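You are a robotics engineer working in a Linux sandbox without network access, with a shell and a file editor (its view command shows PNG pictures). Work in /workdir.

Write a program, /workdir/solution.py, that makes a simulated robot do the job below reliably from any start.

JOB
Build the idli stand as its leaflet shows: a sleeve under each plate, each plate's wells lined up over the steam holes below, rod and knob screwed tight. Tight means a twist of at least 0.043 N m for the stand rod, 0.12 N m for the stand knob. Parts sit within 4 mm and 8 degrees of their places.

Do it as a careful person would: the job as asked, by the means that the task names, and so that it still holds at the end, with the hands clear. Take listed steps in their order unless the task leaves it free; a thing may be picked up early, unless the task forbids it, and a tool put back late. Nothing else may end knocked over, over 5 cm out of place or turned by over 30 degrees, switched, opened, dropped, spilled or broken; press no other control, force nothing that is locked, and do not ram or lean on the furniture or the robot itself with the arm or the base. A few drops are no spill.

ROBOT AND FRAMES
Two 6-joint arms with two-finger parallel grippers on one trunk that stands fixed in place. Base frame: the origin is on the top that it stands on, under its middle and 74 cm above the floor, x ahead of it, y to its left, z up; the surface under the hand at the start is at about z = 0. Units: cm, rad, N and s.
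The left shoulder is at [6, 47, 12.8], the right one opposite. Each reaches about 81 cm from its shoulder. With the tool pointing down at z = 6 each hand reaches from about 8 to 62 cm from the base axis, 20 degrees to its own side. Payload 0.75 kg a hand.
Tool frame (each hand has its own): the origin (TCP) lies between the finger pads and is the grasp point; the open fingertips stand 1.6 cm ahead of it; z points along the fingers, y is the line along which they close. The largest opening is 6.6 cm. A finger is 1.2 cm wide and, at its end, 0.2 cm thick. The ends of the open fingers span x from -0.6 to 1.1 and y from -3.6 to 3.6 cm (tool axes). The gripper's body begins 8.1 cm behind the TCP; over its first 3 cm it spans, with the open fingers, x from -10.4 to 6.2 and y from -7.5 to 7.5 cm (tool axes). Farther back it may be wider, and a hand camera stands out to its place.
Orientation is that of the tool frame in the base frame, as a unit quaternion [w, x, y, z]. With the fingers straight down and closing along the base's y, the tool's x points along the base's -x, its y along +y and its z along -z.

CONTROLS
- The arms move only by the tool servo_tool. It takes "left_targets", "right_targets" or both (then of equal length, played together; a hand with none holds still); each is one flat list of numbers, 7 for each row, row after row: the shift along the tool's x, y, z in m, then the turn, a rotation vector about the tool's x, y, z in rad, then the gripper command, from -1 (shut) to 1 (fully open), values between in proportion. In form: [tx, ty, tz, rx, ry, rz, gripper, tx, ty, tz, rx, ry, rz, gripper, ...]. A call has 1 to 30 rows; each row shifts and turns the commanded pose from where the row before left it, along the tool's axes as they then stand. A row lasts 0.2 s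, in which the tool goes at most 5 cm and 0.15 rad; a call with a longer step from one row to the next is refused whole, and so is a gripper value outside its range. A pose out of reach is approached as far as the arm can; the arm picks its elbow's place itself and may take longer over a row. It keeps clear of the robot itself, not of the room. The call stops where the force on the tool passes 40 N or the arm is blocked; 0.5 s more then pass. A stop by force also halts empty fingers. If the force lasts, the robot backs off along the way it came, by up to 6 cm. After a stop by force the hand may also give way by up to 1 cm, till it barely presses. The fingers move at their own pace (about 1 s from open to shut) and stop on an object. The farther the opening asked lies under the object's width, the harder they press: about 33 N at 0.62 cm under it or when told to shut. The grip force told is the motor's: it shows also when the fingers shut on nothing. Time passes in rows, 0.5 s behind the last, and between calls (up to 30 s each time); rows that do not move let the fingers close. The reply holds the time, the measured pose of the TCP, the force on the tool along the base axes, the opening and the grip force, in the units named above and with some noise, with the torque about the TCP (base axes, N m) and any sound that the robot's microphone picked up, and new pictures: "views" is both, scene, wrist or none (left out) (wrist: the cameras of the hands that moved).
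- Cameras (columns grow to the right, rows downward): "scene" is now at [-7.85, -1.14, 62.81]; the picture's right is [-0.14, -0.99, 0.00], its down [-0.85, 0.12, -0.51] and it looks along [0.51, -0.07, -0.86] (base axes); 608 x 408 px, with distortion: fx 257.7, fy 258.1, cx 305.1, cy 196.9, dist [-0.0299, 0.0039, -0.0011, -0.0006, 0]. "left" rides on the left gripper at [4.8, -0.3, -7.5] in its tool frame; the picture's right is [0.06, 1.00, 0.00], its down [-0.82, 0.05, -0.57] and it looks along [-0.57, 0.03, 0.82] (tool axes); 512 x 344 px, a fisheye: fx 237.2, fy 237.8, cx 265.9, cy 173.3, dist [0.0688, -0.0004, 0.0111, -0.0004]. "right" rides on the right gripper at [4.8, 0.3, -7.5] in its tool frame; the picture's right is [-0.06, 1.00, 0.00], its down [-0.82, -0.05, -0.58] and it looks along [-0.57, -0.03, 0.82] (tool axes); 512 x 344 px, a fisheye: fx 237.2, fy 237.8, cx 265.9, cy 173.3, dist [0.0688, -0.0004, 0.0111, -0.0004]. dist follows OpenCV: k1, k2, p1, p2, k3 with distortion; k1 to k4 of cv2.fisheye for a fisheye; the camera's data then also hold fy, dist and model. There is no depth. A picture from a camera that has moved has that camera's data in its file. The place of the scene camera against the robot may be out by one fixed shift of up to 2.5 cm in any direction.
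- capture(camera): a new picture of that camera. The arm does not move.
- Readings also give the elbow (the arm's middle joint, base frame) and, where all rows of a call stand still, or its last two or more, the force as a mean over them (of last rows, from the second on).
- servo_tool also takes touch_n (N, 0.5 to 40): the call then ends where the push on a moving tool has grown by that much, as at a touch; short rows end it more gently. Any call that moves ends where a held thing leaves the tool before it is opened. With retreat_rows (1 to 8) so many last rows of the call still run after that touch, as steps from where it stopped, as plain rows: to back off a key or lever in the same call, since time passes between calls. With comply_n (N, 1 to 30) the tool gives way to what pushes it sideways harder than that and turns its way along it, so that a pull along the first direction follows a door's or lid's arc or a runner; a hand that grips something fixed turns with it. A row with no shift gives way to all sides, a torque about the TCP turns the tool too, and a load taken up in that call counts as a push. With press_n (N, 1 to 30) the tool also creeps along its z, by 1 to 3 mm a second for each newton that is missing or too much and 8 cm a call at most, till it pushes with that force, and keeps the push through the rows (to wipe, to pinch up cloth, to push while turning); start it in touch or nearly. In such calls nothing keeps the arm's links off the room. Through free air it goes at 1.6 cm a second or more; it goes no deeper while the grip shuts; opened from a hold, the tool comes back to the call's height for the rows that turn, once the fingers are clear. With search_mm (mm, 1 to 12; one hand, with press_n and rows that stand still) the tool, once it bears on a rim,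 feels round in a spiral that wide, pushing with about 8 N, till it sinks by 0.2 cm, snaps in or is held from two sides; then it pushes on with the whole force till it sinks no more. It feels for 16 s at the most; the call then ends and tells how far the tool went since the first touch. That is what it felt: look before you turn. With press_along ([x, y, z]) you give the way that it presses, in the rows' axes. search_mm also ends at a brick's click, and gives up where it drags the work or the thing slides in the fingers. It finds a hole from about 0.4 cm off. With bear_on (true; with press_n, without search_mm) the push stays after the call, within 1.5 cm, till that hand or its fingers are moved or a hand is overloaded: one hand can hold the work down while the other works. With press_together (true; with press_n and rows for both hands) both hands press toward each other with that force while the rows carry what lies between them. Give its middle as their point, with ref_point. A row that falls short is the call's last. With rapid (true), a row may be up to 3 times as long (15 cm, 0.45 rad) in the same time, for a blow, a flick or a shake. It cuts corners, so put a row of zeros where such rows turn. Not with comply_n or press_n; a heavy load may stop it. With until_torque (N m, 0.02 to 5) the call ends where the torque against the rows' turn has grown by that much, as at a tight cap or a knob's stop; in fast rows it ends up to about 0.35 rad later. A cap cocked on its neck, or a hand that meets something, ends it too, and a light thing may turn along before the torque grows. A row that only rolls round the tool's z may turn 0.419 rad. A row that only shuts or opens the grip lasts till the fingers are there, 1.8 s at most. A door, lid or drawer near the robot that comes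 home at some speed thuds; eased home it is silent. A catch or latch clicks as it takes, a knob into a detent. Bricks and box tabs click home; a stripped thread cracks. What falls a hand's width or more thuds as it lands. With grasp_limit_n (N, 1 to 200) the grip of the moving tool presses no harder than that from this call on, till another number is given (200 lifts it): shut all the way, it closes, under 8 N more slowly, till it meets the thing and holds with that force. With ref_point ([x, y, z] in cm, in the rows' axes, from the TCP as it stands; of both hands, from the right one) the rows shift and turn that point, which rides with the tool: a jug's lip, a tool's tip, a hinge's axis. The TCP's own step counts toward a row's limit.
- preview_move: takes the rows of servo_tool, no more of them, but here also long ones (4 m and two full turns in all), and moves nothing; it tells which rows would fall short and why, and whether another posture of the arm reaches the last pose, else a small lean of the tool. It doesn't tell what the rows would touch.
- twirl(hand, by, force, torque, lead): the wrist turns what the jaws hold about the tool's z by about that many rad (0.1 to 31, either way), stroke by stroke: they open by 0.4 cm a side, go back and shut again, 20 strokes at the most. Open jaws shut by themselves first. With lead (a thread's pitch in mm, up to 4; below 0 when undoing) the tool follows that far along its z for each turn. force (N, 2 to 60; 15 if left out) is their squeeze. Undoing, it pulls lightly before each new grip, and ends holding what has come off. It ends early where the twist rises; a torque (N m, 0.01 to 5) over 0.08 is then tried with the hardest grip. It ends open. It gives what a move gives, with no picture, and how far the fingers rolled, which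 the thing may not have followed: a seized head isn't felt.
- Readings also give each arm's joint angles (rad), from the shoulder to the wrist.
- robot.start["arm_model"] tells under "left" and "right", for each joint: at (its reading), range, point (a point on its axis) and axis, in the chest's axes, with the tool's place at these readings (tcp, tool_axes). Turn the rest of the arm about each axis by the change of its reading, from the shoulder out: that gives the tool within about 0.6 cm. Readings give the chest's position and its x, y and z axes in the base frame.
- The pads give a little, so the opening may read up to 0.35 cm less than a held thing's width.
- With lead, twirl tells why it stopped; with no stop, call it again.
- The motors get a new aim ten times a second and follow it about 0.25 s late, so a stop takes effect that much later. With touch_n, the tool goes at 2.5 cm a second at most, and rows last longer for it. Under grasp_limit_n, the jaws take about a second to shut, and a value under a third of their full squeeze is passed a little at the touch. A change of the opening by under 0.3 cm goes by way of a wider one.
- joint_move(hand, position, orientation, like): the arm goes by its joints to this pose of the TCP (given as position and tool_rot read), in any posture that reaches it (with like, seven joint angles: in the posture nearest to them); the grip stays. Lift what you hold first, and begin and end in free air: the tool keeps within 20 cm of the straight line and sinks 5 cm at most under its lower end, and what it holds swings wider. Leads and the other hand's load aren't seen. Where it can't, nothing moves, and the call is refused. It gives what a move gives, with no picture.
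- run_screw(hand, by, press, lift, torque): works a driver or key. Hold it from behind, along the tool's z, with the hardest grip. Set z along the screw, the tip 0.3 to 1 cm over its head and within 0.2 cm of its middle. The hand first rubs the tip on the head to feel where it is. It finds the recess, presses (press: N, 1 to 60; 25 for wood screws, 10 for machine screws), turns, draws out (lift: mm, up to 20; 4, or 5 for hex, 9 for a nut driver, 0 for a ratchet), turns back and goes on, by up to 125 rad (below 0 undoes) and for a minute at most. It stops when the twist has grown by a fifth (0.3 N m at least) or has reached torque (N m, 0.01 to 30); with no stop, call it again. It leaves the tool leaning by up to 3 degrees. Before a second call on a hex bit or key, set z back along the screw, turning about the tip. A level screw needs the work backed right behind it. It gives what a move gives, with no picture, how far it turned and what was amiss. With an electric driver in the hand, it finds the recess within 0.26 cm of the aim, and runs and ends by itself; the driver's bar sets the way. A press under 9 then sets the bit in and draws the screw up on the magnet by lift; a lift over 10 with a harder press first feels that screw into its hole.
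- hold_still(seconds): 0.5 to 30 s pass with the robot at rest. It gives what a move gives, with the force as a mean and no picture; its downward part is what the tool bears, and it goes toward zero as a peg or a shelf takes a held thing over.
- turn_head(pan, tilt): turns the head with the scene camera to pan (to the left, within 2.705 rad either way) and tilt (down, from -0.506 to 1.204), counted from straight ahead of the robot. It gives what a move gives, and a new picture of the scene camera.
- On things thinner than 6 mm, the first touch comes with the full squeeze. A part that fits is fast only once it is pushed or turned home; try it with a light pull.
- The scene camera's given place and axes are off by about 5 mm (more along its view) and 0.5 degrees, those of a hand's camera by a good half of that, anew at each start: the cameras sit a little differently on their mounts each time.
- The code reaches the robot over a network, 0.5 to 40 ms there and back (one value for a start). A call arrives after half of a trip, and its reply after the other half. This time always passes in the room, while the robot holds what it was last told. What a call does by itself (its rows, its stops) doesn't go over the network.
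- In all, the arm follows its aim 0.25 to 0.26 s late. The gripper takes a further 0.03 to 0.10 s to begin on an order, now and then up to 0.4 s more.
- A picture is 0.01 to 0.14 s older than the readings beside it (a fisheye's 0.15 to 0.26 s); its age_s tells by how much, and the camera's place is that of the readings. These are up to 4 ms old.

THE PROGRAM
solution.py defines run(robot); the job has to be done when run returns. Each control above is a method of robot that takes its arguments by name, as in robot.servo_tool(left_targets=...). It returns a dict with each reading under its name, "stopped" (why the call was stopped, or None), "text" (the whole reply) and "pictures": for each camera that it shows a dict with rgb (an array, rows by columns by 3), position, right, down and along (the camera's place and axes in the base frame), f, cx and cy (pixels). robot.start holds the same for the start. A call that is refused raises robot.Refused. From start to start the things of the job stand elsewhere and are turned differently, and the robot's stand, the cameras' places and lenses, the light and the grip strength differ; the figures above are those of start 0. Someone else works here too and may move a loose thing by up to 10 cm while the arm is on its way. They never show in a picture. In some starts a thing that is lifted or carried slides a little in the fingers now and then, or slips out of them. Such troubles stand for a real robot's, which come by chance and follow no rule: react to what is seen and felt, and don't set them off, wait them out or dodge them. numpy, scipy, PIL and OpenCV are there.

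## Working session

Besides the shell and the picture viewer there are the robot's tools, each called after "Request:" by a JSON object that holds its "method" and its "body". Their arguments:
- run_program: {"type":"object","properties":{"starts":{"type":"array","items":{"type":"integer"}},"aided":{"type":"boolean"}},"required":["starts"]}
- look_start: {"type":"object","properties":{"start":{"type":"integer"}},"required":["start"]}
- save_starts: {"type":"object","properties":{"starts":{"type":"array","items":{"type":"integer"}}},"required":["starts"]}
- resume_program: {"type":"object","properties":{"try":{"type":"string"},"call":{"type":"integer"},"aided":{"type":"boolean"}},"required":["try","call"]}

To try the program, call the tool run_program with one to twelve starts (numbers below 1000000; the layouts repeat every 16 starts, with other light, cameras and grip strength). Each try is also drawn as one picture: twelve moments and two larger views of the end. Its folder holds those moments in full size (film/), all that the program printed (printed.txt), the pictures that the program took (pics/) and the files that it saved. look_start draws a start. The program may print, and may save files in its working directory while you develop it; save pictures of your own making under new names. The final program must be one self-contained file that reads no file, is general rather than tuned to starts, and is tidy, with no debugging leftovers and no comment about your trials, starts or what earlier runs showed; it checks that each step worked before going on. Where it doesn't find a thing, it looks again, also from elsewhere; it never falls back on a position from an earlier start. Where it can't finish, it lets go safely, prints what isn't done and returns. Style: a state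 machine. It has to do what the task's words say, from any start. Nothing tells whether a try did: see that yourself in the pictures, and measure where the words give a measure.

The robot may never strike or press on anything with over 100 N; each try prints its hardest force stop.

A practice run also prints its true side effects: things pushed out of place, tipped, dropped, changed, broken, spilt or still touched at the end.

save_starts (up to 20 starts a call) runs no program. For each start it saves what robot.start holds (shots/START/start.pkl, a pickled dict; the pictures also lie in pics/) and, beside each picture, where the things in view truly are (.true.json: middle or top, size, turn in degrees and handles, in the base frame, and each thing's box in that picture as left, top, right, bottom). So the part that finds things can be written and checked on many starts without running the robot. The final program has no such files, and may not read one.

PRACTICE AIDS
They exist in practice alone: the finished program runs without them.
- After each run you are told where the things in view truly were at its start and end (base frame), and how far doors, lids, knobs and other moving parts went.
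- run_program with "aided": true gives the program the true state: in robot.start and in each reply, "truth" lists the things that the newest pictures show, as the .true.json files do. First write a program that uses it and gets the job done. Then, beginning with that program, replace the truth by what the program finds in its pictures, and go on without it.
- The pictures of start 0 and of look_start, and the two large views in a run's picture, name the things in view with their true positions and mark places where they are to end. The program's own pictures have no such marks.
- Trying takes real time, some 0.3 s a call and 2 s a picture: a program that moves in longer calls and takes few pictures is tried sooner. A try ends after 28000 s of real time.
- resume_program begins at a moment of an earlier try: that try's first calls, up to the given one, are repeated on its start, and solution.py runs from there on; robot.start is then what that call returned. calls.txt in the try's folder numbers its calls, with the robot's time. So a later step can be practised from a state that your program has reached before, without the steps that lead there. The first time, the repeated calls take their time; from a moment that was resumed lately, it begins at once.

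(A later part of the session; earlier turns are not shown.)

```bash
cd /workdir && cat src/55_*.py src/60_*.py src/65_*.py
```

```text
# ------------------------------------------------------------------------------ keeping clear
# Arms and what they carry are taken as balls: middle (3) and radius.

FINGER_BALLS = [(0.5, 0.1, 1.15, 0.6), (0.4, 0.3, 0.1, 0.9), (0.35, 0.6, -1.5, 1.4),
                (0.3, 1.0, -3.5, 2.0), (0.3, 1.9, -6.2, 2.9)]
PALM_BALLS = ([(x, y, -9.35, 2.2) for x in (-1.3, 1.3) for y in (-6, -3, 0, 3, 6)]
              + [(4.5, 0, -8.7, 2.6), (-5, 0, -12, 3.0), (-7.2, 0, -12, 3.0), (-9.4, 0, -12, 3.2)]
              + [(0, 0, z, 3.8) for z in (-13, -17, -20.5)])
PART_BALLS = {
    "sleeve": [(0, 0, z, 1.25) for z in (0.8, 2.0)],
    "knob": [(0, 0, 0.7, 0.9), (0, 0, 2.3, 1.6)],
    "rod": [(0, 0, z, 0.8) for z in np.linspace(0.7, ROD_LENGTH - 0.7, 15)],
    "plate": [(*radius * level(angle)[:2], 1.2, 1.5) for radius, count in ((5.7, 18), (3, 8), (0, 1))
              for angle in np.arange(count) * 2 * np.pi / count],
    "foot": [(*5 * level(angle)[:2], 0.6, 0.95) for angle in np.arange(20) * np.pi / 10],
}
LEVERS = np.array([50, 50, 40, 20, 22, 12])      # about how far a turn of each joint moves the hand


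def hand_balls(opening, load=None):
    """The balls of a hand and its load in the tool's frame, those that may touch the table first."""
    balls = [(x, side * (opening / 2 + y), z, r) for x, y, z, r in FINGER_BALLS for side in (-1, 1)]
    if load:
        balls = [(*carry(load.pose, ball[:3]), ball[3]) for ball in PART_BALLS[load.kind]] + balls
    return np.array(balls + PALM_BALLS)


def arm_balls(model, joints, balls):
    """The middles and radii of a hand's balls and of those of its forearm, in the base frame."""
    elbow, wrist, tool, _ = chain(joints + model.error(joints))
    forearm = elbow[..., None, :] + np.linspace(0, 0.85, 6)[:, None] * (wrist - elbow)[..., None, :]
    return (carry(model.base, np.concatenate([carry(tool, balls[:, :3]), forearm], -2)),
            np.r_[balls[:, 3], 5, [3.6] * 5])


def sweep(start, end):
    return norm((end - start) * LEVERS, axis=-1)


def strain(joints):
    """Grows toward the ends of the joints' ranges."""
    share = (2 * joints - JOINT_LOW - JOINT_HIGH) / (JOINT_HIGH - JOINT_LOW)
    return 2 * (share ** 6).sum(-1) + 0.15 * joints[..., 3] ** 2


class Room:
    """What one arm, with its fingers so far open and a load posed in its tool's frame, must
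    keep clear of: the things, the other arm and the table."""

    def __init__(self, arm, things, opening, load=None):
        self.model, self.balls, self.start = arm.model, hand_balls(opening, load), arm.joints
        self.low = len(self.balls) - len(PALM_BALLS) - 4
        solids = [(inverse(thing.pose @ pose(solid[:3])), solid[3:]) for thing in things for solid in thing.body]
        self.frames, self.sizes = (np.array(column, np.float32) for column in zip(*solids))
        other = arm.other
        self.other = arm_balls(other.model, other.joints, hand_balls(other.opening, other.load))

    def gaps(self, points):
        """How far points are from the nearest thing."""
        local = np.asarray(points, np.float32) @ self.frames[:, :3, :3].transpose(2, 1, 0).reshape(3, -1)
        out = abs(local.reshape(*local.shape[:-1], 3, -1) + self.frames[:, :3, 3].T) - self.sizes[:, :3].T
        flat = np.hypot(np.maximum(out[..., 0, :], 0), np.maximum(out[..., 1, :], 0)) - self.sizes[:, 3]
        high = out[..., 2, :]
        return (np.hypot(np.maximum(flat, 0), np.maximum(high, 0)) + np.minimum(np.maximum(flat, high), 0)).min(-1)

    def clearance(self, joints, floor=None):
        """The least gap in each posture.  Unless a floor is given, fingers and load may go
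        down to the table."""
        middles, radii = arm_balls(self.model, joints, self.balls)
        over = middles[..., 2] - (floor or 0)
        if floor is None:
            over[..., :self.low] += 3
        beside = (cdist(middles.reshape(-1, 3), self.other[0]) - self.other[1]).min(1).reshape(over.shape) - 1
        return (np.minimum(np.minimum(self.gaps(middles), over), beside) - radii).min(-1)

    def cost(self, tools, least=0.5):
        """How awkward each tool pose is; infinite if it is out of reach or too close to something."""
        joints = self.model.joints_for(tools)
        cost, reached = np.full(joints.shape[:-1], np.inf), within_range(joints)
        if reached.any():
            gap = self.clearance(joints[reached])
            cost[reached] = np.where(gap > least, strain(joints[reached]) + 3 * np.exp(least - gap), np.inf)
        return cost

    def detour(self, tools):
        """A cost for how far the arm has to go to each pose."""
        return 0.02 * np.nan_to_num(sweep(self.start, self.model.joints_for(tools)))

    def sees(self, tools, points, size):
        """From which tool poses the camera shows all these points of a thing of this size."""
        eye = self.model.mount[:3, 3]
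        rays = carry(inverse(tools), points) - eye
        reach, rays = norm(rays, axis=-1, keepdims=True), unit(rays)
        local = rays @ self.model.mount[:3, :3]
        framed = (local[..., 2] > 0.64) & (abs(local[..., 1]) < 0.56)
        middles, radii = self.balls[:-len(PALM_BALLS), :3] - eye, self.balls[:-len(PALM_BALLS), 3]
        nearest = np.clip(rays @ middles.T, 0, reach)[..., None] * rays[..., None, :]
        shown = (framed & (norm(nearest - middles, axis=-1) > radii).all(-1)).all(-1)
        eyes = carry(tools[shown], eye)
        lines = np.linspace(points[0] + size * unit(eyes - points[0]), eyes, 24)
        shown[shown] = self.gaps(lines).min(0) > 0.2 if len(eyes) else False
        return shown

    def route(self, goal, margin):
        """Postures that lead to a goal with a margin, which may shrink toward the ends."""
        start, floor = self.start, KNOB_HEIGHT
        ends = np.array([start, goal])
        tight = self.clearance(ends, floor)

        def is_free(postures):
            eased = tight[:, None] - 0.15 + 0.12 * np.maximum(sweep(ends[:, None], postures) - 4, 0)
            return self.clearance(postures, floor) >= np.minimum(margin, eased.min(0))

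        tools, chance = self.model.tool(ends), np.random.default_rng(0)
        asides = [self.model.joints_for(move) for by in (4, 8, 14)
                  for move in (raised(tools, by), tools @ pose(-by * Z))]
        for spread in (0.25, 0.45, 0.7):
            shares = np.clip(chance.uniform(-0.2, 1.2, (160, 1)), 0, 1)
            nodes = np.vstack(asides + [start + shares * (goal - start) + chance.normal(0, spread, (160, 6))])
            nodes = nodes[within_range(nodes)]
            nodes = np.vstack([ends, nodes[is_free(nodes)]])
            lengths, checked = sweep(nodes[:, None], nodes) + 12, set()
            for _ in range(250):
                before = dijkstra(lengths, indices=1, return_predecessors=True)[1]
                way = [0]
                while before[way[-1]] >= 0:
                    way.append(before[way[-1]])
                if len(way) == 1:
                    break
                for i, j in zip(way, way[1:]):
                    if (i, j) not in checked and not is_free(
                            np.linspace(nodes[i], nodes[j], int(lengths[i, j] / 1.5))).all():
                        lengths[i, j] = lengths[j, i] = 0
                        break
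                    checked.add((i, j))
                else:
                    return nodes[way[1:]]
        raise Trouble("there is no free way")


# --------------------------------------------------------------------------------------- arms

class Rig:
    """The robot with its latest readings."""

    def __init__(self, robot):
        self.robot, self.reading = robot, robot.start
        self.calibration = Calibration()
        self.arms = [Arm(self, side) for side in SHOULDER]

    def call(self, control, **arguments):
        try:
            reply = getattr(self.robot, control)(**arguments)
        except self.robot.Refused as refusal:
            raise Trouble(f"{control} was refused: {refusal}") from refusal
        if "left_position" in reply:
            self.reading = reply
        return reply

    def scene_view(self):
        view = View(self.call("capture", camera="scene")["pictures"]["scene"])
        view.pose = self.calibration.scene_pose(view.told)
        return view


class Arm:
    """Moves one arm.  A path is a list of joint readings that the arm is to pass."""

    PLAY, PLAY_PER_TORQUE = np.array([3, 2, 2, 3, 4, 3]) * 1e-3, 2.2e-3

    def __init__(self, rig, side):
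        self.rig, self.side = rig, side
        self.aim = self.told            # the commanded pose, seen from the shoulder
        self.bias = np.zeros(6)         # lead of the command over a joint that friction does not hold
        self.span = FULL_OPENING        # the commanded opening
        self.load = None                # what the fingers hold, posed in the tool's frame

    def read(self, name):
        return self.rig.reading[f"{self.side}_{name}"]

    @property
    def other(self):
        return next(arm for arm in self.rig.arms if arm is not self)

    @property
    def told(self):
        return pose(self.read("position") - SHOULDER[self.side],
                    Rotation.from_quat(np.roll(self.read("tool_rot"), -1)).as_matrix())

    @property
    def joints(self):
        return solve_chain(self.told)

    @property
    def model(self):
        return self.rig.calibration.models[self.side]

    @property
    def tool(self):
        return self.model.tool(self.joints)

    @property
    def opening(self):
        return self.read("grip_width")

    def run_rows(self, steps, **options):
        """Runs nudges of the commanded pose, one to a row; tells whether the torque stopped them."""
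        grip = np.full((len(steps), 1), 2 * self.span / FULL_OPENING - 1)
        rows = np.hstack([steps[:, 3:] / 100, steps[:, :3], grip])
        for first in range(0, len(rows), 30):
            targets = {f"{self.side}_targets": rows[first:first + 30].ravel().tolist()}
            reply = self.rig.call("servo_tool", **targets, **options)
            stop = reply["stopped"] or next((key for key in reply if "out of reach" in key), None)
            if stop:
                self.aim, self.bias = self.told, np.zeros(6)
                if "until_torque" in options and "torque" in stop:
                    return True
                raise Trouble(f"the {self.side} arm stopped: {stop}")
            for step in steps[first:first + 30]:
                self.aim = self.aim @ nudge(step)
        return False

    def view(self):
        """Lets the arm come to rest and takes a picture with its camera."""
        self.run_rows(np.zeros((1, 6)), views="wrist")
        view = View(self.rig.reading["pictures"][self.side])
        view.arm, view.joints = self.side, self.joints
        view.pose = self.model.camera(view.joints)
        for hull in finger_hulls(self.opening):
            view.cover(carry(inverse(self.model.mount), hull))
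        return view

    def set_opening(self, span, force=200):
        self.span = span
        self.run_rows(np.zeros((1, 6)), grasp_limit_n=force)

    def roll(self, angle, advance=0.0, rate=0.41, **options):
        """Turns the tool about its z, by so many rad a row."""
        count = int(abs(angle) / rate) + 1
        return self.run_rows(np.tile(np.r_[0, 0, angle, 0, 0, advance] / count, (count, 1)), **options)

    def follow(self, path, speed, free=True):
        """Runs along a path at so many cm a second and eases into its end.  Friction makes each
        joint trail its command, so the command leads by as much; moves in free air teach the rest."""
        path = np.vstack([self.joints, path])
        fine = np.vstack([np.linspace(a, b, 12, endpoint=False) for a, b in zip(path, path[1:])] + [path[-1]])
        tools = chain(fine)[2]
        steps = nudge_of(inverse(tools[:-1]) @ tools[1:])
        cost = np.max([norm(steps[:, 3:], axis=1) / (0.2 * speed), abs(np.diff(fine, axis=0)).max(1) / 0.2,
                       norm(steps[:, :3], axis=1) / min(0.13, 0.012 * speed)], 0)
        spent = np.r_[0, np.cumsum(cost + 1e-9)]
        pace = np.ones(int(spent[-1] + 2.1))
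        pace[-2:] = 0.65, 0.25
        marks = np.r_[0, np.cumsum(pace) / pace.sum() * spent[-1]]
        rows = np.stack([np.interp(marks, spent, column) for column in fine.T], 1)
        lead = np.sign(np.diff(rows, axis=0)) * (self.PLAY + self.PLAY_PER_TORQUE * abs(weight_on(rows[1:])))
        moving, commanded = np.ptp(rows, axis=0) > 0.0005, solve_chain(self.aim)
        aims = chain(np.where(moving | np.isnan(commanded), rows[1:] + self.bias + lead, commanded))[2]
        steps = nudge_of(inverse(np.concatenate([[self.aim], aims[:-1]])) @ aims)
        self.run_rows(np.vstack([split(step) for step in steps]))
        if free:
            self.bias = self.bias + 0.6 * np.clip(path[-1] - self.joints, -0.02, 0.02) * moving

    def slide(self, goal, speed=8.0, free=True):
        """Goes along a straight line to a true pose."""
        start = self.tool
        way = turn_of(goal[:3, :3] @ start[:3, :3].T)
        count = int(max(norm(goal[:3, 3] - start[:3, 3]) / 1.5, norm(way) / 0.1)) + 1
        share = np.linspace(0, 1, count + 1)[1:, None]
        path = self.model.joints_for(pose(start[:3, 3] + share * (goal[:3, 3] - start[:3, 3]),
                                          turn(share * way) @ start[:3, :3]))
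        if np.isnan(path).any():
            raise Trouble("a pose is out of reach")
        self.follow(path, speed, free)

    def home_in(self, goal, heights, point, tolerance):
        """Comes down over a pose in ever shorter steps, and again while a point of the tool ends
        beside its place."""
        for _ in range(4):
            for height in heights:
                self.slide(raised(goal, height), 6)
            if apart(carry(self.tool, point), carry(goal, point)) < tolerance:
                return
            heights, tolerance = heights[-3:], 1.25 * tolerance

    def travel(self, goal, things, margin=2.5):
        """Goes round the things to a true pose."""
        joints = self.model.joints_for(goal)
        if np.isnan(joints).any():
            raise Trouble("a pose is out of reach")
        if sweep(self.joints, joints) > 1:
            room = Room(self, things, max(self.span, self.opening), self.load)
            for posture in room.route(joints, margin):
                self.follow([posture], 23)


def split(step):
    """A nudge as so many equal ones as the robot's limits for a row call for."""
    parts = int(max(norm(step[:3]) / 0.145, norm(step[3:]) / 4.8)) + 1
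    return [np.r_[step[:3], turn(-step[:3] * part / parts) @ step[3:]] / parts for part in range(parts)]


# -------------------------------------------------------------------------------------- plans

AZIMUTHS = np.arange(24) * 15 * DEG
PAD, PINCH, TIP = np.array([[0.3, 0, 0.3], [-0.1, 0, 1.65], [1.0, 0, 1.6]])   # points of the fingers
SIGHT = unit(np.array([0, -0.25, 1]))                                        # a ray that clears them


@dataclass
class Handling:
    """How a kind of part is taken and fitted."""
    opening: float           # of the fingers as they come
    width: float             # what they read as they hold it
    release: float           # their opening as they let go
    height: float            # of the grip on the part
    tilts: tuple             # of the tool in degrees, the best first
    rim: float = 0.0         # radius of the wall by which it is pinched, if it is
    mouth: float = 0.0       # height of the lower end of its hole
    falls: tuple = (0.0,)    # how far above its seat it may be let go


HANDLING = {
    "rod": Handling(4.0, 0.7, 3.5, 15.0, (18, 12, 24)),
    "sleeve": Handling(4.2, 1.95, 3.6, 1.9, (35, 45, 25), falls=(0.8, 1.6, 2.4, 3.2, 4, 4.8, 5.6, 6.4, 7.2, 8)),
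    "knob": Handling(5.0, 2.7, 4.6, 2.45, (30, 20, 40)),
    "plate": Handling(2.0, 0.0, 1.6, 1.55, (30, 20, 40), PLATE_RADIUS - PLATE_WALL / 2, 1.2),
    "foot": Handling(2.0, 0.0, 1.6, 0.45, (35, 25, 45), FOOT_RADIUS - FOOT_WALL / 2),
}
LYING_TILTS = (-25, -15, -35, 0, 35, 45)
END_OVER_END = pose(SLEEVE_HEIGHT * Z, about(0, np.pi))


def pointing(azimuths, tilts):
    """Tool poses, by azimuth and tilt, whose fingers lean from straight down toward the azimuth."""
    return pose(axes=about(2, np.asarray(azimuths)[..., None]) @ about(1, -np.array(tilts) * DEG) @ DOWN)


def placed(tools, point, place):
    """The tool poses shifted so that a point of the tool lies at a place."""
    return shifted(tools, place - carry(tools, point))


def backed_off(tools):
    """From where the camera looks at what the fingers are to take."""
    return raised(tools @ pose(-6 * Z), 2)


def grips(part):
    """The tool poses in which a part can be held, and a cost for each."""
    way = HANDLING[part.kind]
    if part.upright:
        tools, place = pointing(AZIMUTHS, way.tilts), carry(part.pose, way.height * Z)
    else:
        tools = pointing(heading(part.pose[:, 2]) + np.array([0, np.pi]), LYING_TILTS)
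        place = carry(part.pose, (SLEEVE_HEIGHT / 2 if part.kind == "sleeve" else way.height) * Z)
    if way.rim:
        tools = np.array([placed(tools, PINCH + side * way.rim * Y, place) for side in (-1, 1)])
        tools = raised(tools, place[2] - carry(tools, TIP)[..., 2])
    else:
        tools = placed(tools, PAD, place)
        lowest = np.minimum(carry(tools, TIP), carry(tools, PINCH))[..., 2] - part.bottom
        tools = shifted(tools, tools[..., :3, 2] * (np.maximum(0.25 - lowest, 0) / tools[..., 2, 2])[..., None])
    liking = np.broadcast_to(0.6 * np.arange(tools.shape[-3]), tools.shape[:-2])
    return tools.reshape(-1, 4, 4), liking.ravel()


def same_grip(part, grip):
    """The grip on a part, as it lies now, that is most like an earlier one."""
    tools, _ = grips(part)
    return tools[norm(nudge_of(inverse(grip) @ tools) * [30, 30, 30, 1, 1, 1], axis=1).argmin()]


def grip_costs(arm, part, things):
    """The grips on a part that an arm can look at, take and lift it from, and their costs."""
    tools, cost = grips(part)
    room = Room(arm, [thing for thing in things if thing is not part], HANDLING[part.kind].opening)
    stages = np.array([tools, raised(tools, 3), raised(tools, 7), backed_off(tools)])
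    cost = cost + room.cost(stages, 0.3).max(0) + room.detour(tools)
    cost += 3 * ~room.sees(stages[-1], part.middle[None], 3)
    return tools[np.isfinite(cost)], cost[np.isfinite(cost)]


def ways_up(part, holds):
    """The holds, and for a sleeve that was found lying also the same holds with its ends swapped."""
    return np.array([holds, holds @ END_OVER_END] if part.kind == "sleeve" and not part.upright else [holds])


def fit_costs(arm, kind, holds, seats, entry, things):
    """For each hold on a part and each of its possible seats: the cost of bringing it there from
    the height at which it enters, and how far above the seat it has to be let go."""
    way = HANDLING[kind]
    above = entry - seats[0, 2, 3]
    heights = np.unique([*np.minimum(way.falls, max(above, way.falls[0])), above / 2, above, above + 3.5])[::-1]
    heights = heights[heights >= way.falls[0]]
    tools = raised(seats[:, None] @ inverse(holds)[:, None, None], heights)
    costs = Room(arm, things, way.release).cost(tools, 0.3)
    passed = np.isfinite(costs).cumprod(-1).astype(bool)
    fall = np.where(passed, heights, np.inf).min(-1)
    cost = np.where(passed, costs, 0).sum(-1) / np.maximum(passed.sum(-1), 1) + 0.6 * np.minimum(fall, 99)
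    return np.where(fall <= min(way.falls[-1], max(above, way.falls[0])), cost, np.inf), fall


def vantages(arm, things, points, distance, tilts, size, least=1.5):
    """Tool poses from which an arm's camera looks at the first of these points, and their costs."""
    room, turned = Room(arm, things, arm.span, arm.load), pointing(AZIMUTHS, tilts)
    tools = np.array([placed(turned, carry(arm.model.mount, (distance + 3 * step) * SIGHT), points[0])
                      for step in range(3)])
    cost = room.cost(tools, least) + room.detour(tools) + 0.5 * np.arange(len(tilts)) + np.arange(3)[:, None, None]
    return tools.reshape(-1, 4, 4), np.where(room.sees(tools, points, size), cost, np.inf).ravel()


def viewpoints(arm, things, tool, points, size):
    """Poses near a tool pose, and turned much like it, from which the camera sees the points, and their costs."""
    room, steps = Room(arm, things, max(arm.span, arm.opening), arm.load), np.arange(-14, 15, 2)
    moves = np.array(list(itertools.product(steps, steps, (-2, 1, 4), (0, -20, 20, -40, 40))))
    tools = pose(tool[:3, 3] + moves[:, :3], about(2, moves[:, 3] * DEG) @ tool[:3, :3])
    shown = room.sees(tools, points, size)
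    tools, moves = tools[shown], moves[shown]
    rays = carry(tools, arm.model.mount[:3, 3]) - points[0]
    return tools, (room.cost(tools, 1.3) + 0.2 * norm(moves[:, :3], axis=1) + 0.06 * abs(moves[:, 3])
                   + 0.3 * norm(rays, axis=1) + 8 * np.maximum(unit(rays)[:, 2] - 0.65, 0))


def cheapest(choices, cost, what):
    if not np.isfinite(cost).any():
        raise Trouble(f"there is no way to {what}")
    return choices[np.argmin(cost)]


def two_sides(arm, tools, cost, point):
    """The two tool poses, the nearer first, that best give the place of a point."""
    rays = unit(carry(tools, arm.model.mount[:3, 3]) - point)
    total = cost[:, None] + cost + 5 / np.sqrt(np.maximum(1 - (rays @ rays.T) ** 2, 1e-9))
    if not (total < 100).any():
        raise Trouble("there is no way to look from two sides")
    pair = tools[list(np.unravel_index(total.argmin(), total.shape))]
    return sorted(pair, key=lambda tool: sweep(arm.joints, arm.model.joints_for(tool)))


def intersect(guess, spread, sightings):
    """The point that agrees best with a guess and with sightings, each an eye and a point, which
    are sure across their rays and vague along them; also by how much it misses the worst ray."""
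    weights, rays = [np.diag(np.asarray(spread, float) ** -2)], [unit(point - eye) for eye, point in sightings]
    weights += [(np.eye(3) - np.outer(ray, ray)) / 0.04 ** 2 + np.outer(ray, ray) / 0.6 ** 2 for ray in rays]
    points = [guess] + [point for _, point in sightings]
    best = np.linalg.solve(sum(weights), sum(weight @ point for weight, point in zip(weights, points)))
    return best, max(norm(np.cross(best - point, ray)) for point, ray in zip(points[1:], rays))
```

```bash
cd /workdir && cat src/70_*.py src/75_*.py
```

```text
# --------------------------------------------------------------------------- what lies where

# The parts in the order in which they go on the foot, and the heights at which they come to rest.
ORDER = ["rod"] + ["sleeve", "plate"] * 6 + ["knob"]
SEATS = [1.2] + [low + 3.1 * storey for storey in range(6) for low in (BOSS_TOP, 3.4)] + [21.0]
SCREWED_IN = 0.6             # how far rod and knob sink as they are screwed tight


class Bench:
    """What is known of the things on the table."""

    def __init__(self):
        self.area = self.holder = self.leaflet = self.foot = None
        self.fittings = [Thing("mast", np.eye(4))] + [Thing("pedestal", standing(*at[:2])) for at in SHOULDER.values()]
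        self.bounds = [Thing("pole", np.eye(4))]
        self.loose, self.stack = [], []
        self.rod_in_holder = True

    @property
    def things(self):
        return self.bounds + self.solids

    @property
    def solids(self):
        known = [self.holder, self.leaflet, self.foot]
        return self.fittings + [thing for thing in known if thing] + self.loose + self.stack

    @property
    def plates(self):
        return [part for part in self.stack if part.kind == "plate"]

    @property
    def rod_top(self):
        return carry(self.stack[0].pose, ROD_LENGTH * Z)

    def besides(self, *left_out):
        return [thing for thing in self.solids if thing not in left_out]

    def move_stand(self, place):
        for thing in [self.foot] + self.stack:
            thing.pose[:2, 3] = place[:2]

    def frame(self, view):
        """Finds the table and the walls round it."""
        self.area = find_table(view)
        if not self.area:
            raise Trouble("the table is not in sight")
        _, back, right, left = self.area
        self.bounds[1:] = [Thing("wall", standing(back, 0)), Thing("wall", standing(0, right, 0, -np.pi / 2)),
                           Thing("wall", standing(0, max(left, 62), 0, np.pi / 2))]

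    def survey(self, view):
        """Brings all up to date from a picture of the whole table."""
        self.holder = find_holder(view, self.area) or self.holder
        if self.holder and not self.leaflet:
            x, y, _ = self.holder.place
            self.leaflet = find_leaflet(view, (x - 6, x + 18, y - 16, y + 16))
        self.take_in(view, self.area)

    def take_in(self, view, area):
        """Brings the stand and the loose parts up to date from a picture of an area."""
        area = np.clip(area, np.repeat(self.area[::2], 2), np.repeat(self.area[1::2], 2))
        self.follow_stack(view)
        fixed = self.besides(*self.loose, *([] if self.plates else [self.foot, *self.stack]))
        found = [Thing("plate", fit.pose) for fit in find_plates(view.without(fixed), area)]
        if self.rod_in_holder and self.holder:
            found.append(Thing("rod", self.holder.pose @ pose(SOCKET + BOARD[2] * Z)))
        if not self.plates:
            self.follow_foot(view.without(fixed + found), area)
        others = self.besides(self.holder, *self.loose) + found
        found += [Thing(kind, fit.pose) for kind, fit in find_small_parts(view, area, others, self.holder)]
        clear = view.without(others)
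        for old in self.loose:
            twins = [new for new in found if apart(new.middle, old.middle) < new.radius + old.radius - 0.3]
            for twin in twins:
                twin.failures = old.failures * (twin.kind == old.kind)
            pixels = view.project(carry(old.pose, circle(old.body[0, :3], 0.6 * old.radius, 8, EITHER)[:, :3]) + Z)
            bare = clear.shows(pixels).all() and sample(view.grey, pixels).mean() < 0.2
            if not twins and not bare and not (old.kind == "rod" and self.rod_in_holder):
                found.append(old)
        self.loose = found

    def follow_foot(self, view, area):
        fit = find_foot(view, area)
        if fit and not self.foot:
            self.foot = Thing("foot", standing(*fit.pose[:2, 3]))
        elif fit and apart(fit.pose[:3, 3], self.foot.place) > 0.6:
            self.move_stand(fit.pose[:3, 3])

    def follow_stack(self, view):
        if self.plates:
            top = self.plates[-1]
            fits = find_plates(view.without(self.besides(self.foot, *self.stack)), around(top.place, 20),
                               height=top.place[2])
            fit = min(fits, key=lambda fit: apart(fit.pose[:3, 3], top.place), default=None)
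            if fit and apart(fit.pose[:3, 3], top.place) > 0.8:
                self.move_stand(fit.pose[:3, 3])
                top.pose = standing(*top.place, heading(fit.pose[:, 0]))


# ------------------------------------------------------------------------------------- skills

PARKING = {side: placed(pointing(0, [0])[0], 0 * Z, (31, 0.94 * at[1], 29)) for side, at in SHOULDER.items()}
STUB_POINTS = np.array([[0, 0, -0.3], [0, 0, 0.6], [0, 0, -1.8], [0.7, 0, -0.5], [-0.7, 0, -0.5],
                        [0, 0.7, -0.5], [0, -0.7, -0.5]])
PITCH, STROKE = 0.1, 5.4     # of the threads; the angle through which the wrist turns in one go


class Hand:
    """What one arm and its camera do among the things of the bench."""

    def __init__(self, arm, bench):
        self.arm, self.bench = arm, bench

    def go(self, tool, margin=2.5):
        self.arm.travel(tool, self.bench.things, margin)

    def park(self, margin=2.5):
        if not self.arm.load:
            self.arm.span = FULL_OPENING
        self.go(PARKING[self.arm.side], margin)

    def withdraw(self, distance):
        """Draws the fingers back along their length, as far as the arm can."""
        tools = self.arm.tool @ pose(np.multiply.outer([-1, -0.7, -0.4], distance * Z))
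        for tool in tools[within_range(self.arm.model.joints_for(tools))][:1]:
            self.arm.slide(tool, 10)

    def let_go(self, kind):
        self.arm.load = None
        self.arm.set_opening(HANDLING[kind].release)
        self.withdraw(9 if kind == "rod" else 6)

    @property
    def held(self):
        """The load with its pose on the bench."""
        return Thing(self.arm.load.kind, self.arm.tool @ self.arm.load.pose)

    def look(self):
        """Takes a picture and measures the load in it; returns it with the load left out."""
        arm, load = self.arm, self.arm.load
        view = arm.view()
        if not load:
            return view
        way = HANDLING[load.kind]
        shape = (lambda eye: tip_outline(eye, 10)) if load.kind == "rod" else OUTLINES[load.kind]
        slack = [2.5 * DEG, 3 * DEG, 3 * DEG, 0.3, 0.2, 0.3] if way.rim else [DEG, 3 * DEG, DEG, 0.25, 0.05, 0.25]
        fit = seek(view, mounted(shape, load.pose), arm.tool, slack)
        if fit.quality > (0.5 if way.rim else 0.3):
            load.pose = inverse(arm.tool) @ fit.pose @ load.pose
        elif way.rim:
            arm.load = None
        if not arm.load or abs(arm.opening - way.width) > 0.45:
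            arm.load = None
            raise Trouble(f"the {load.kind} is not in the fingers")
        return view.without([self.held])

    def views_of(self, points, distance, tilts, size):
        """Pictures of some points, each from a new side."""
        tools, cost = vantages(self.arm, self.bench.things, points, distance, tilts, size)
        while np.isfinite(cost).any():
            tool = tools[cost.argmin()]
            self.go(tool)
            yield self.look()
            cost = np.where(norm(tools[:, :3, 1] - tool[:3, 1], axis=1) < 0.7, np.inf, cost)

    def pinpoint(self, tool, shape, place, size=1.5):
        """The place of a shape, measured from two sides with the tool turned as it will be at work."""
        points, sightings = place + STUB_POINTS * size / 1.5, []
        for viewpoint in two_sides(self.arm, *viewpoints(self.arm, self.bench.things, tool, points, size), place):
            self.go(viewpoint)
            view = self.look()
            fit = seek(view, shape, pose(sightings[0][1] if sightings else place), upright_within(0.45, 0.25))
            if fit.quality < 0.35 or fit.shown < 0.5:
                raise Trouble("the top of the rod is not where it was")
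            sightings.append((view.eye, fit.pose[:3, 3]))
        place, miss = intersect(place, (1, 1, 0.5), sightings)
        if miss > 0.15:
            raise Trouble("two views of the top of the rod disagree")
        return place

    def find_rod_top(self, tool):
        """Measures the top of the rod that stands in the foot, and so the place of the stand."""
        bench = self.bench
        below = bench.stack[-1] if len(bench.stack) > 1 else bench.foot
        shaft = np.clip(bench.rod_top[2] - STUB_LENGTH - below.place[2] - 2.9, 0, 2.5)
        top = self.pinpoint(tool, lambda eye: stub_outline(eye, shaft), bench.rod_top)
        bench.move_stand(top)
        return top

    def inspect(self, part, near):
        """Finds a part anew in a picture, from near by or from farther off."""
        view, bench = self.look(), self.bench
        others, fit = bench.besides(part, bench.holder), None
        if HANDLING[part.kind].rim:
            slack = upright_within(0.3 if near else 0.7, 0.3, 3 * DEG if part.kind == "plate" else 0.3 * DEG)
            hiding = [thing for thing in others if thing.kind == "rod"]
            fit = seek(view.without(hiding), OUTLINES[part.kind], part.pose, slack)
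            fit = fit if fit.quality > 0.45 and fit.shown > 0.3 else None
        elif near:
            face = next(height for kind, _, height, _ in RESTS if kind == part.kind)
            mark, _, fit = rate(view, view.without(others), part.kind, part.pose, face)
            fit = fit if mark > 0.35 else None
        else:
            fits = [fit for kind, fit in find_small_parts(view, around(part.middle, 7), others, bench.holder)
                    if kind == part.kind and apart(carry(fit.pose, 1.5 * Z), part.middle) < 2.5]
            fit = fits[0] if fits else None
        if not fit:
            raise Trouble(f"the {part.kind} is not where it was")
        part.pose = fit.pose

    def take_hold(self, part, grip):
        """Looks at a part, comes down round it and shuts the fingers on it."""
        arm, way = self.arm, HANDLING[part.kind]
        arm.span = way.opening
        if part.kind == "rod":
            top = carry(part.pose, ROD_LENGTH * Z)
            part.pose = shifted(part.pose, self.pinpoint(raised(grip, 9), stub_outline, top) - top)
            self.go(backed_off(same_grip(part, grip)))
        else:
            self.go(backed_off(grip))
            self.inspect(part, near=False)
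            arm.slide(raised(same_grip(part, grip), 3), 10)
            self.inspect(part, near=True)
        grip = same_grip(part, grip)
        arm.home_in(grip, (3, 1.2, 0)[part.kind != "rod":], PAD, 0.25)
        hold = inverse(arm.tool) @ part.pose
        hold[1, 3] = (inverse(grip) @ part.pose)[1, 3]
        arm.set_opening(0)
        if abs(arm.opening - way.width) > 0.45:
            raise Trouble(f"the fingers did not close on the {part.kind}")
        return hold

    def upright_over(self, place):
        """The tool pose, with the wrist's last joint half way, that points straight down at a place."""
        return placed(pointing(heading(place - SHOULDER[self.arm.side]), [0])[..., 0, :, :], 0 * Z, place)

    def stroke(self, kind, force, angle=STROKE, **options):
        """Takes a new grip on a screw and turns it in; tells whether its torque ended the turn."""
        arm, width = self.arm, HANDLING[kind].width
        arm.set_opening(width + 1.2)
        arm.roll(-STROKE / 2 - arm.joints[5])
        arm.set_opening(0, force)
        if abs(arm.opening - width) > 0.45:
            raise Trouble(f"the fingers did not close on the {kind}")
        return arm.roll(angle, PITCH * angle / (2 * np.pi), **options)
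```

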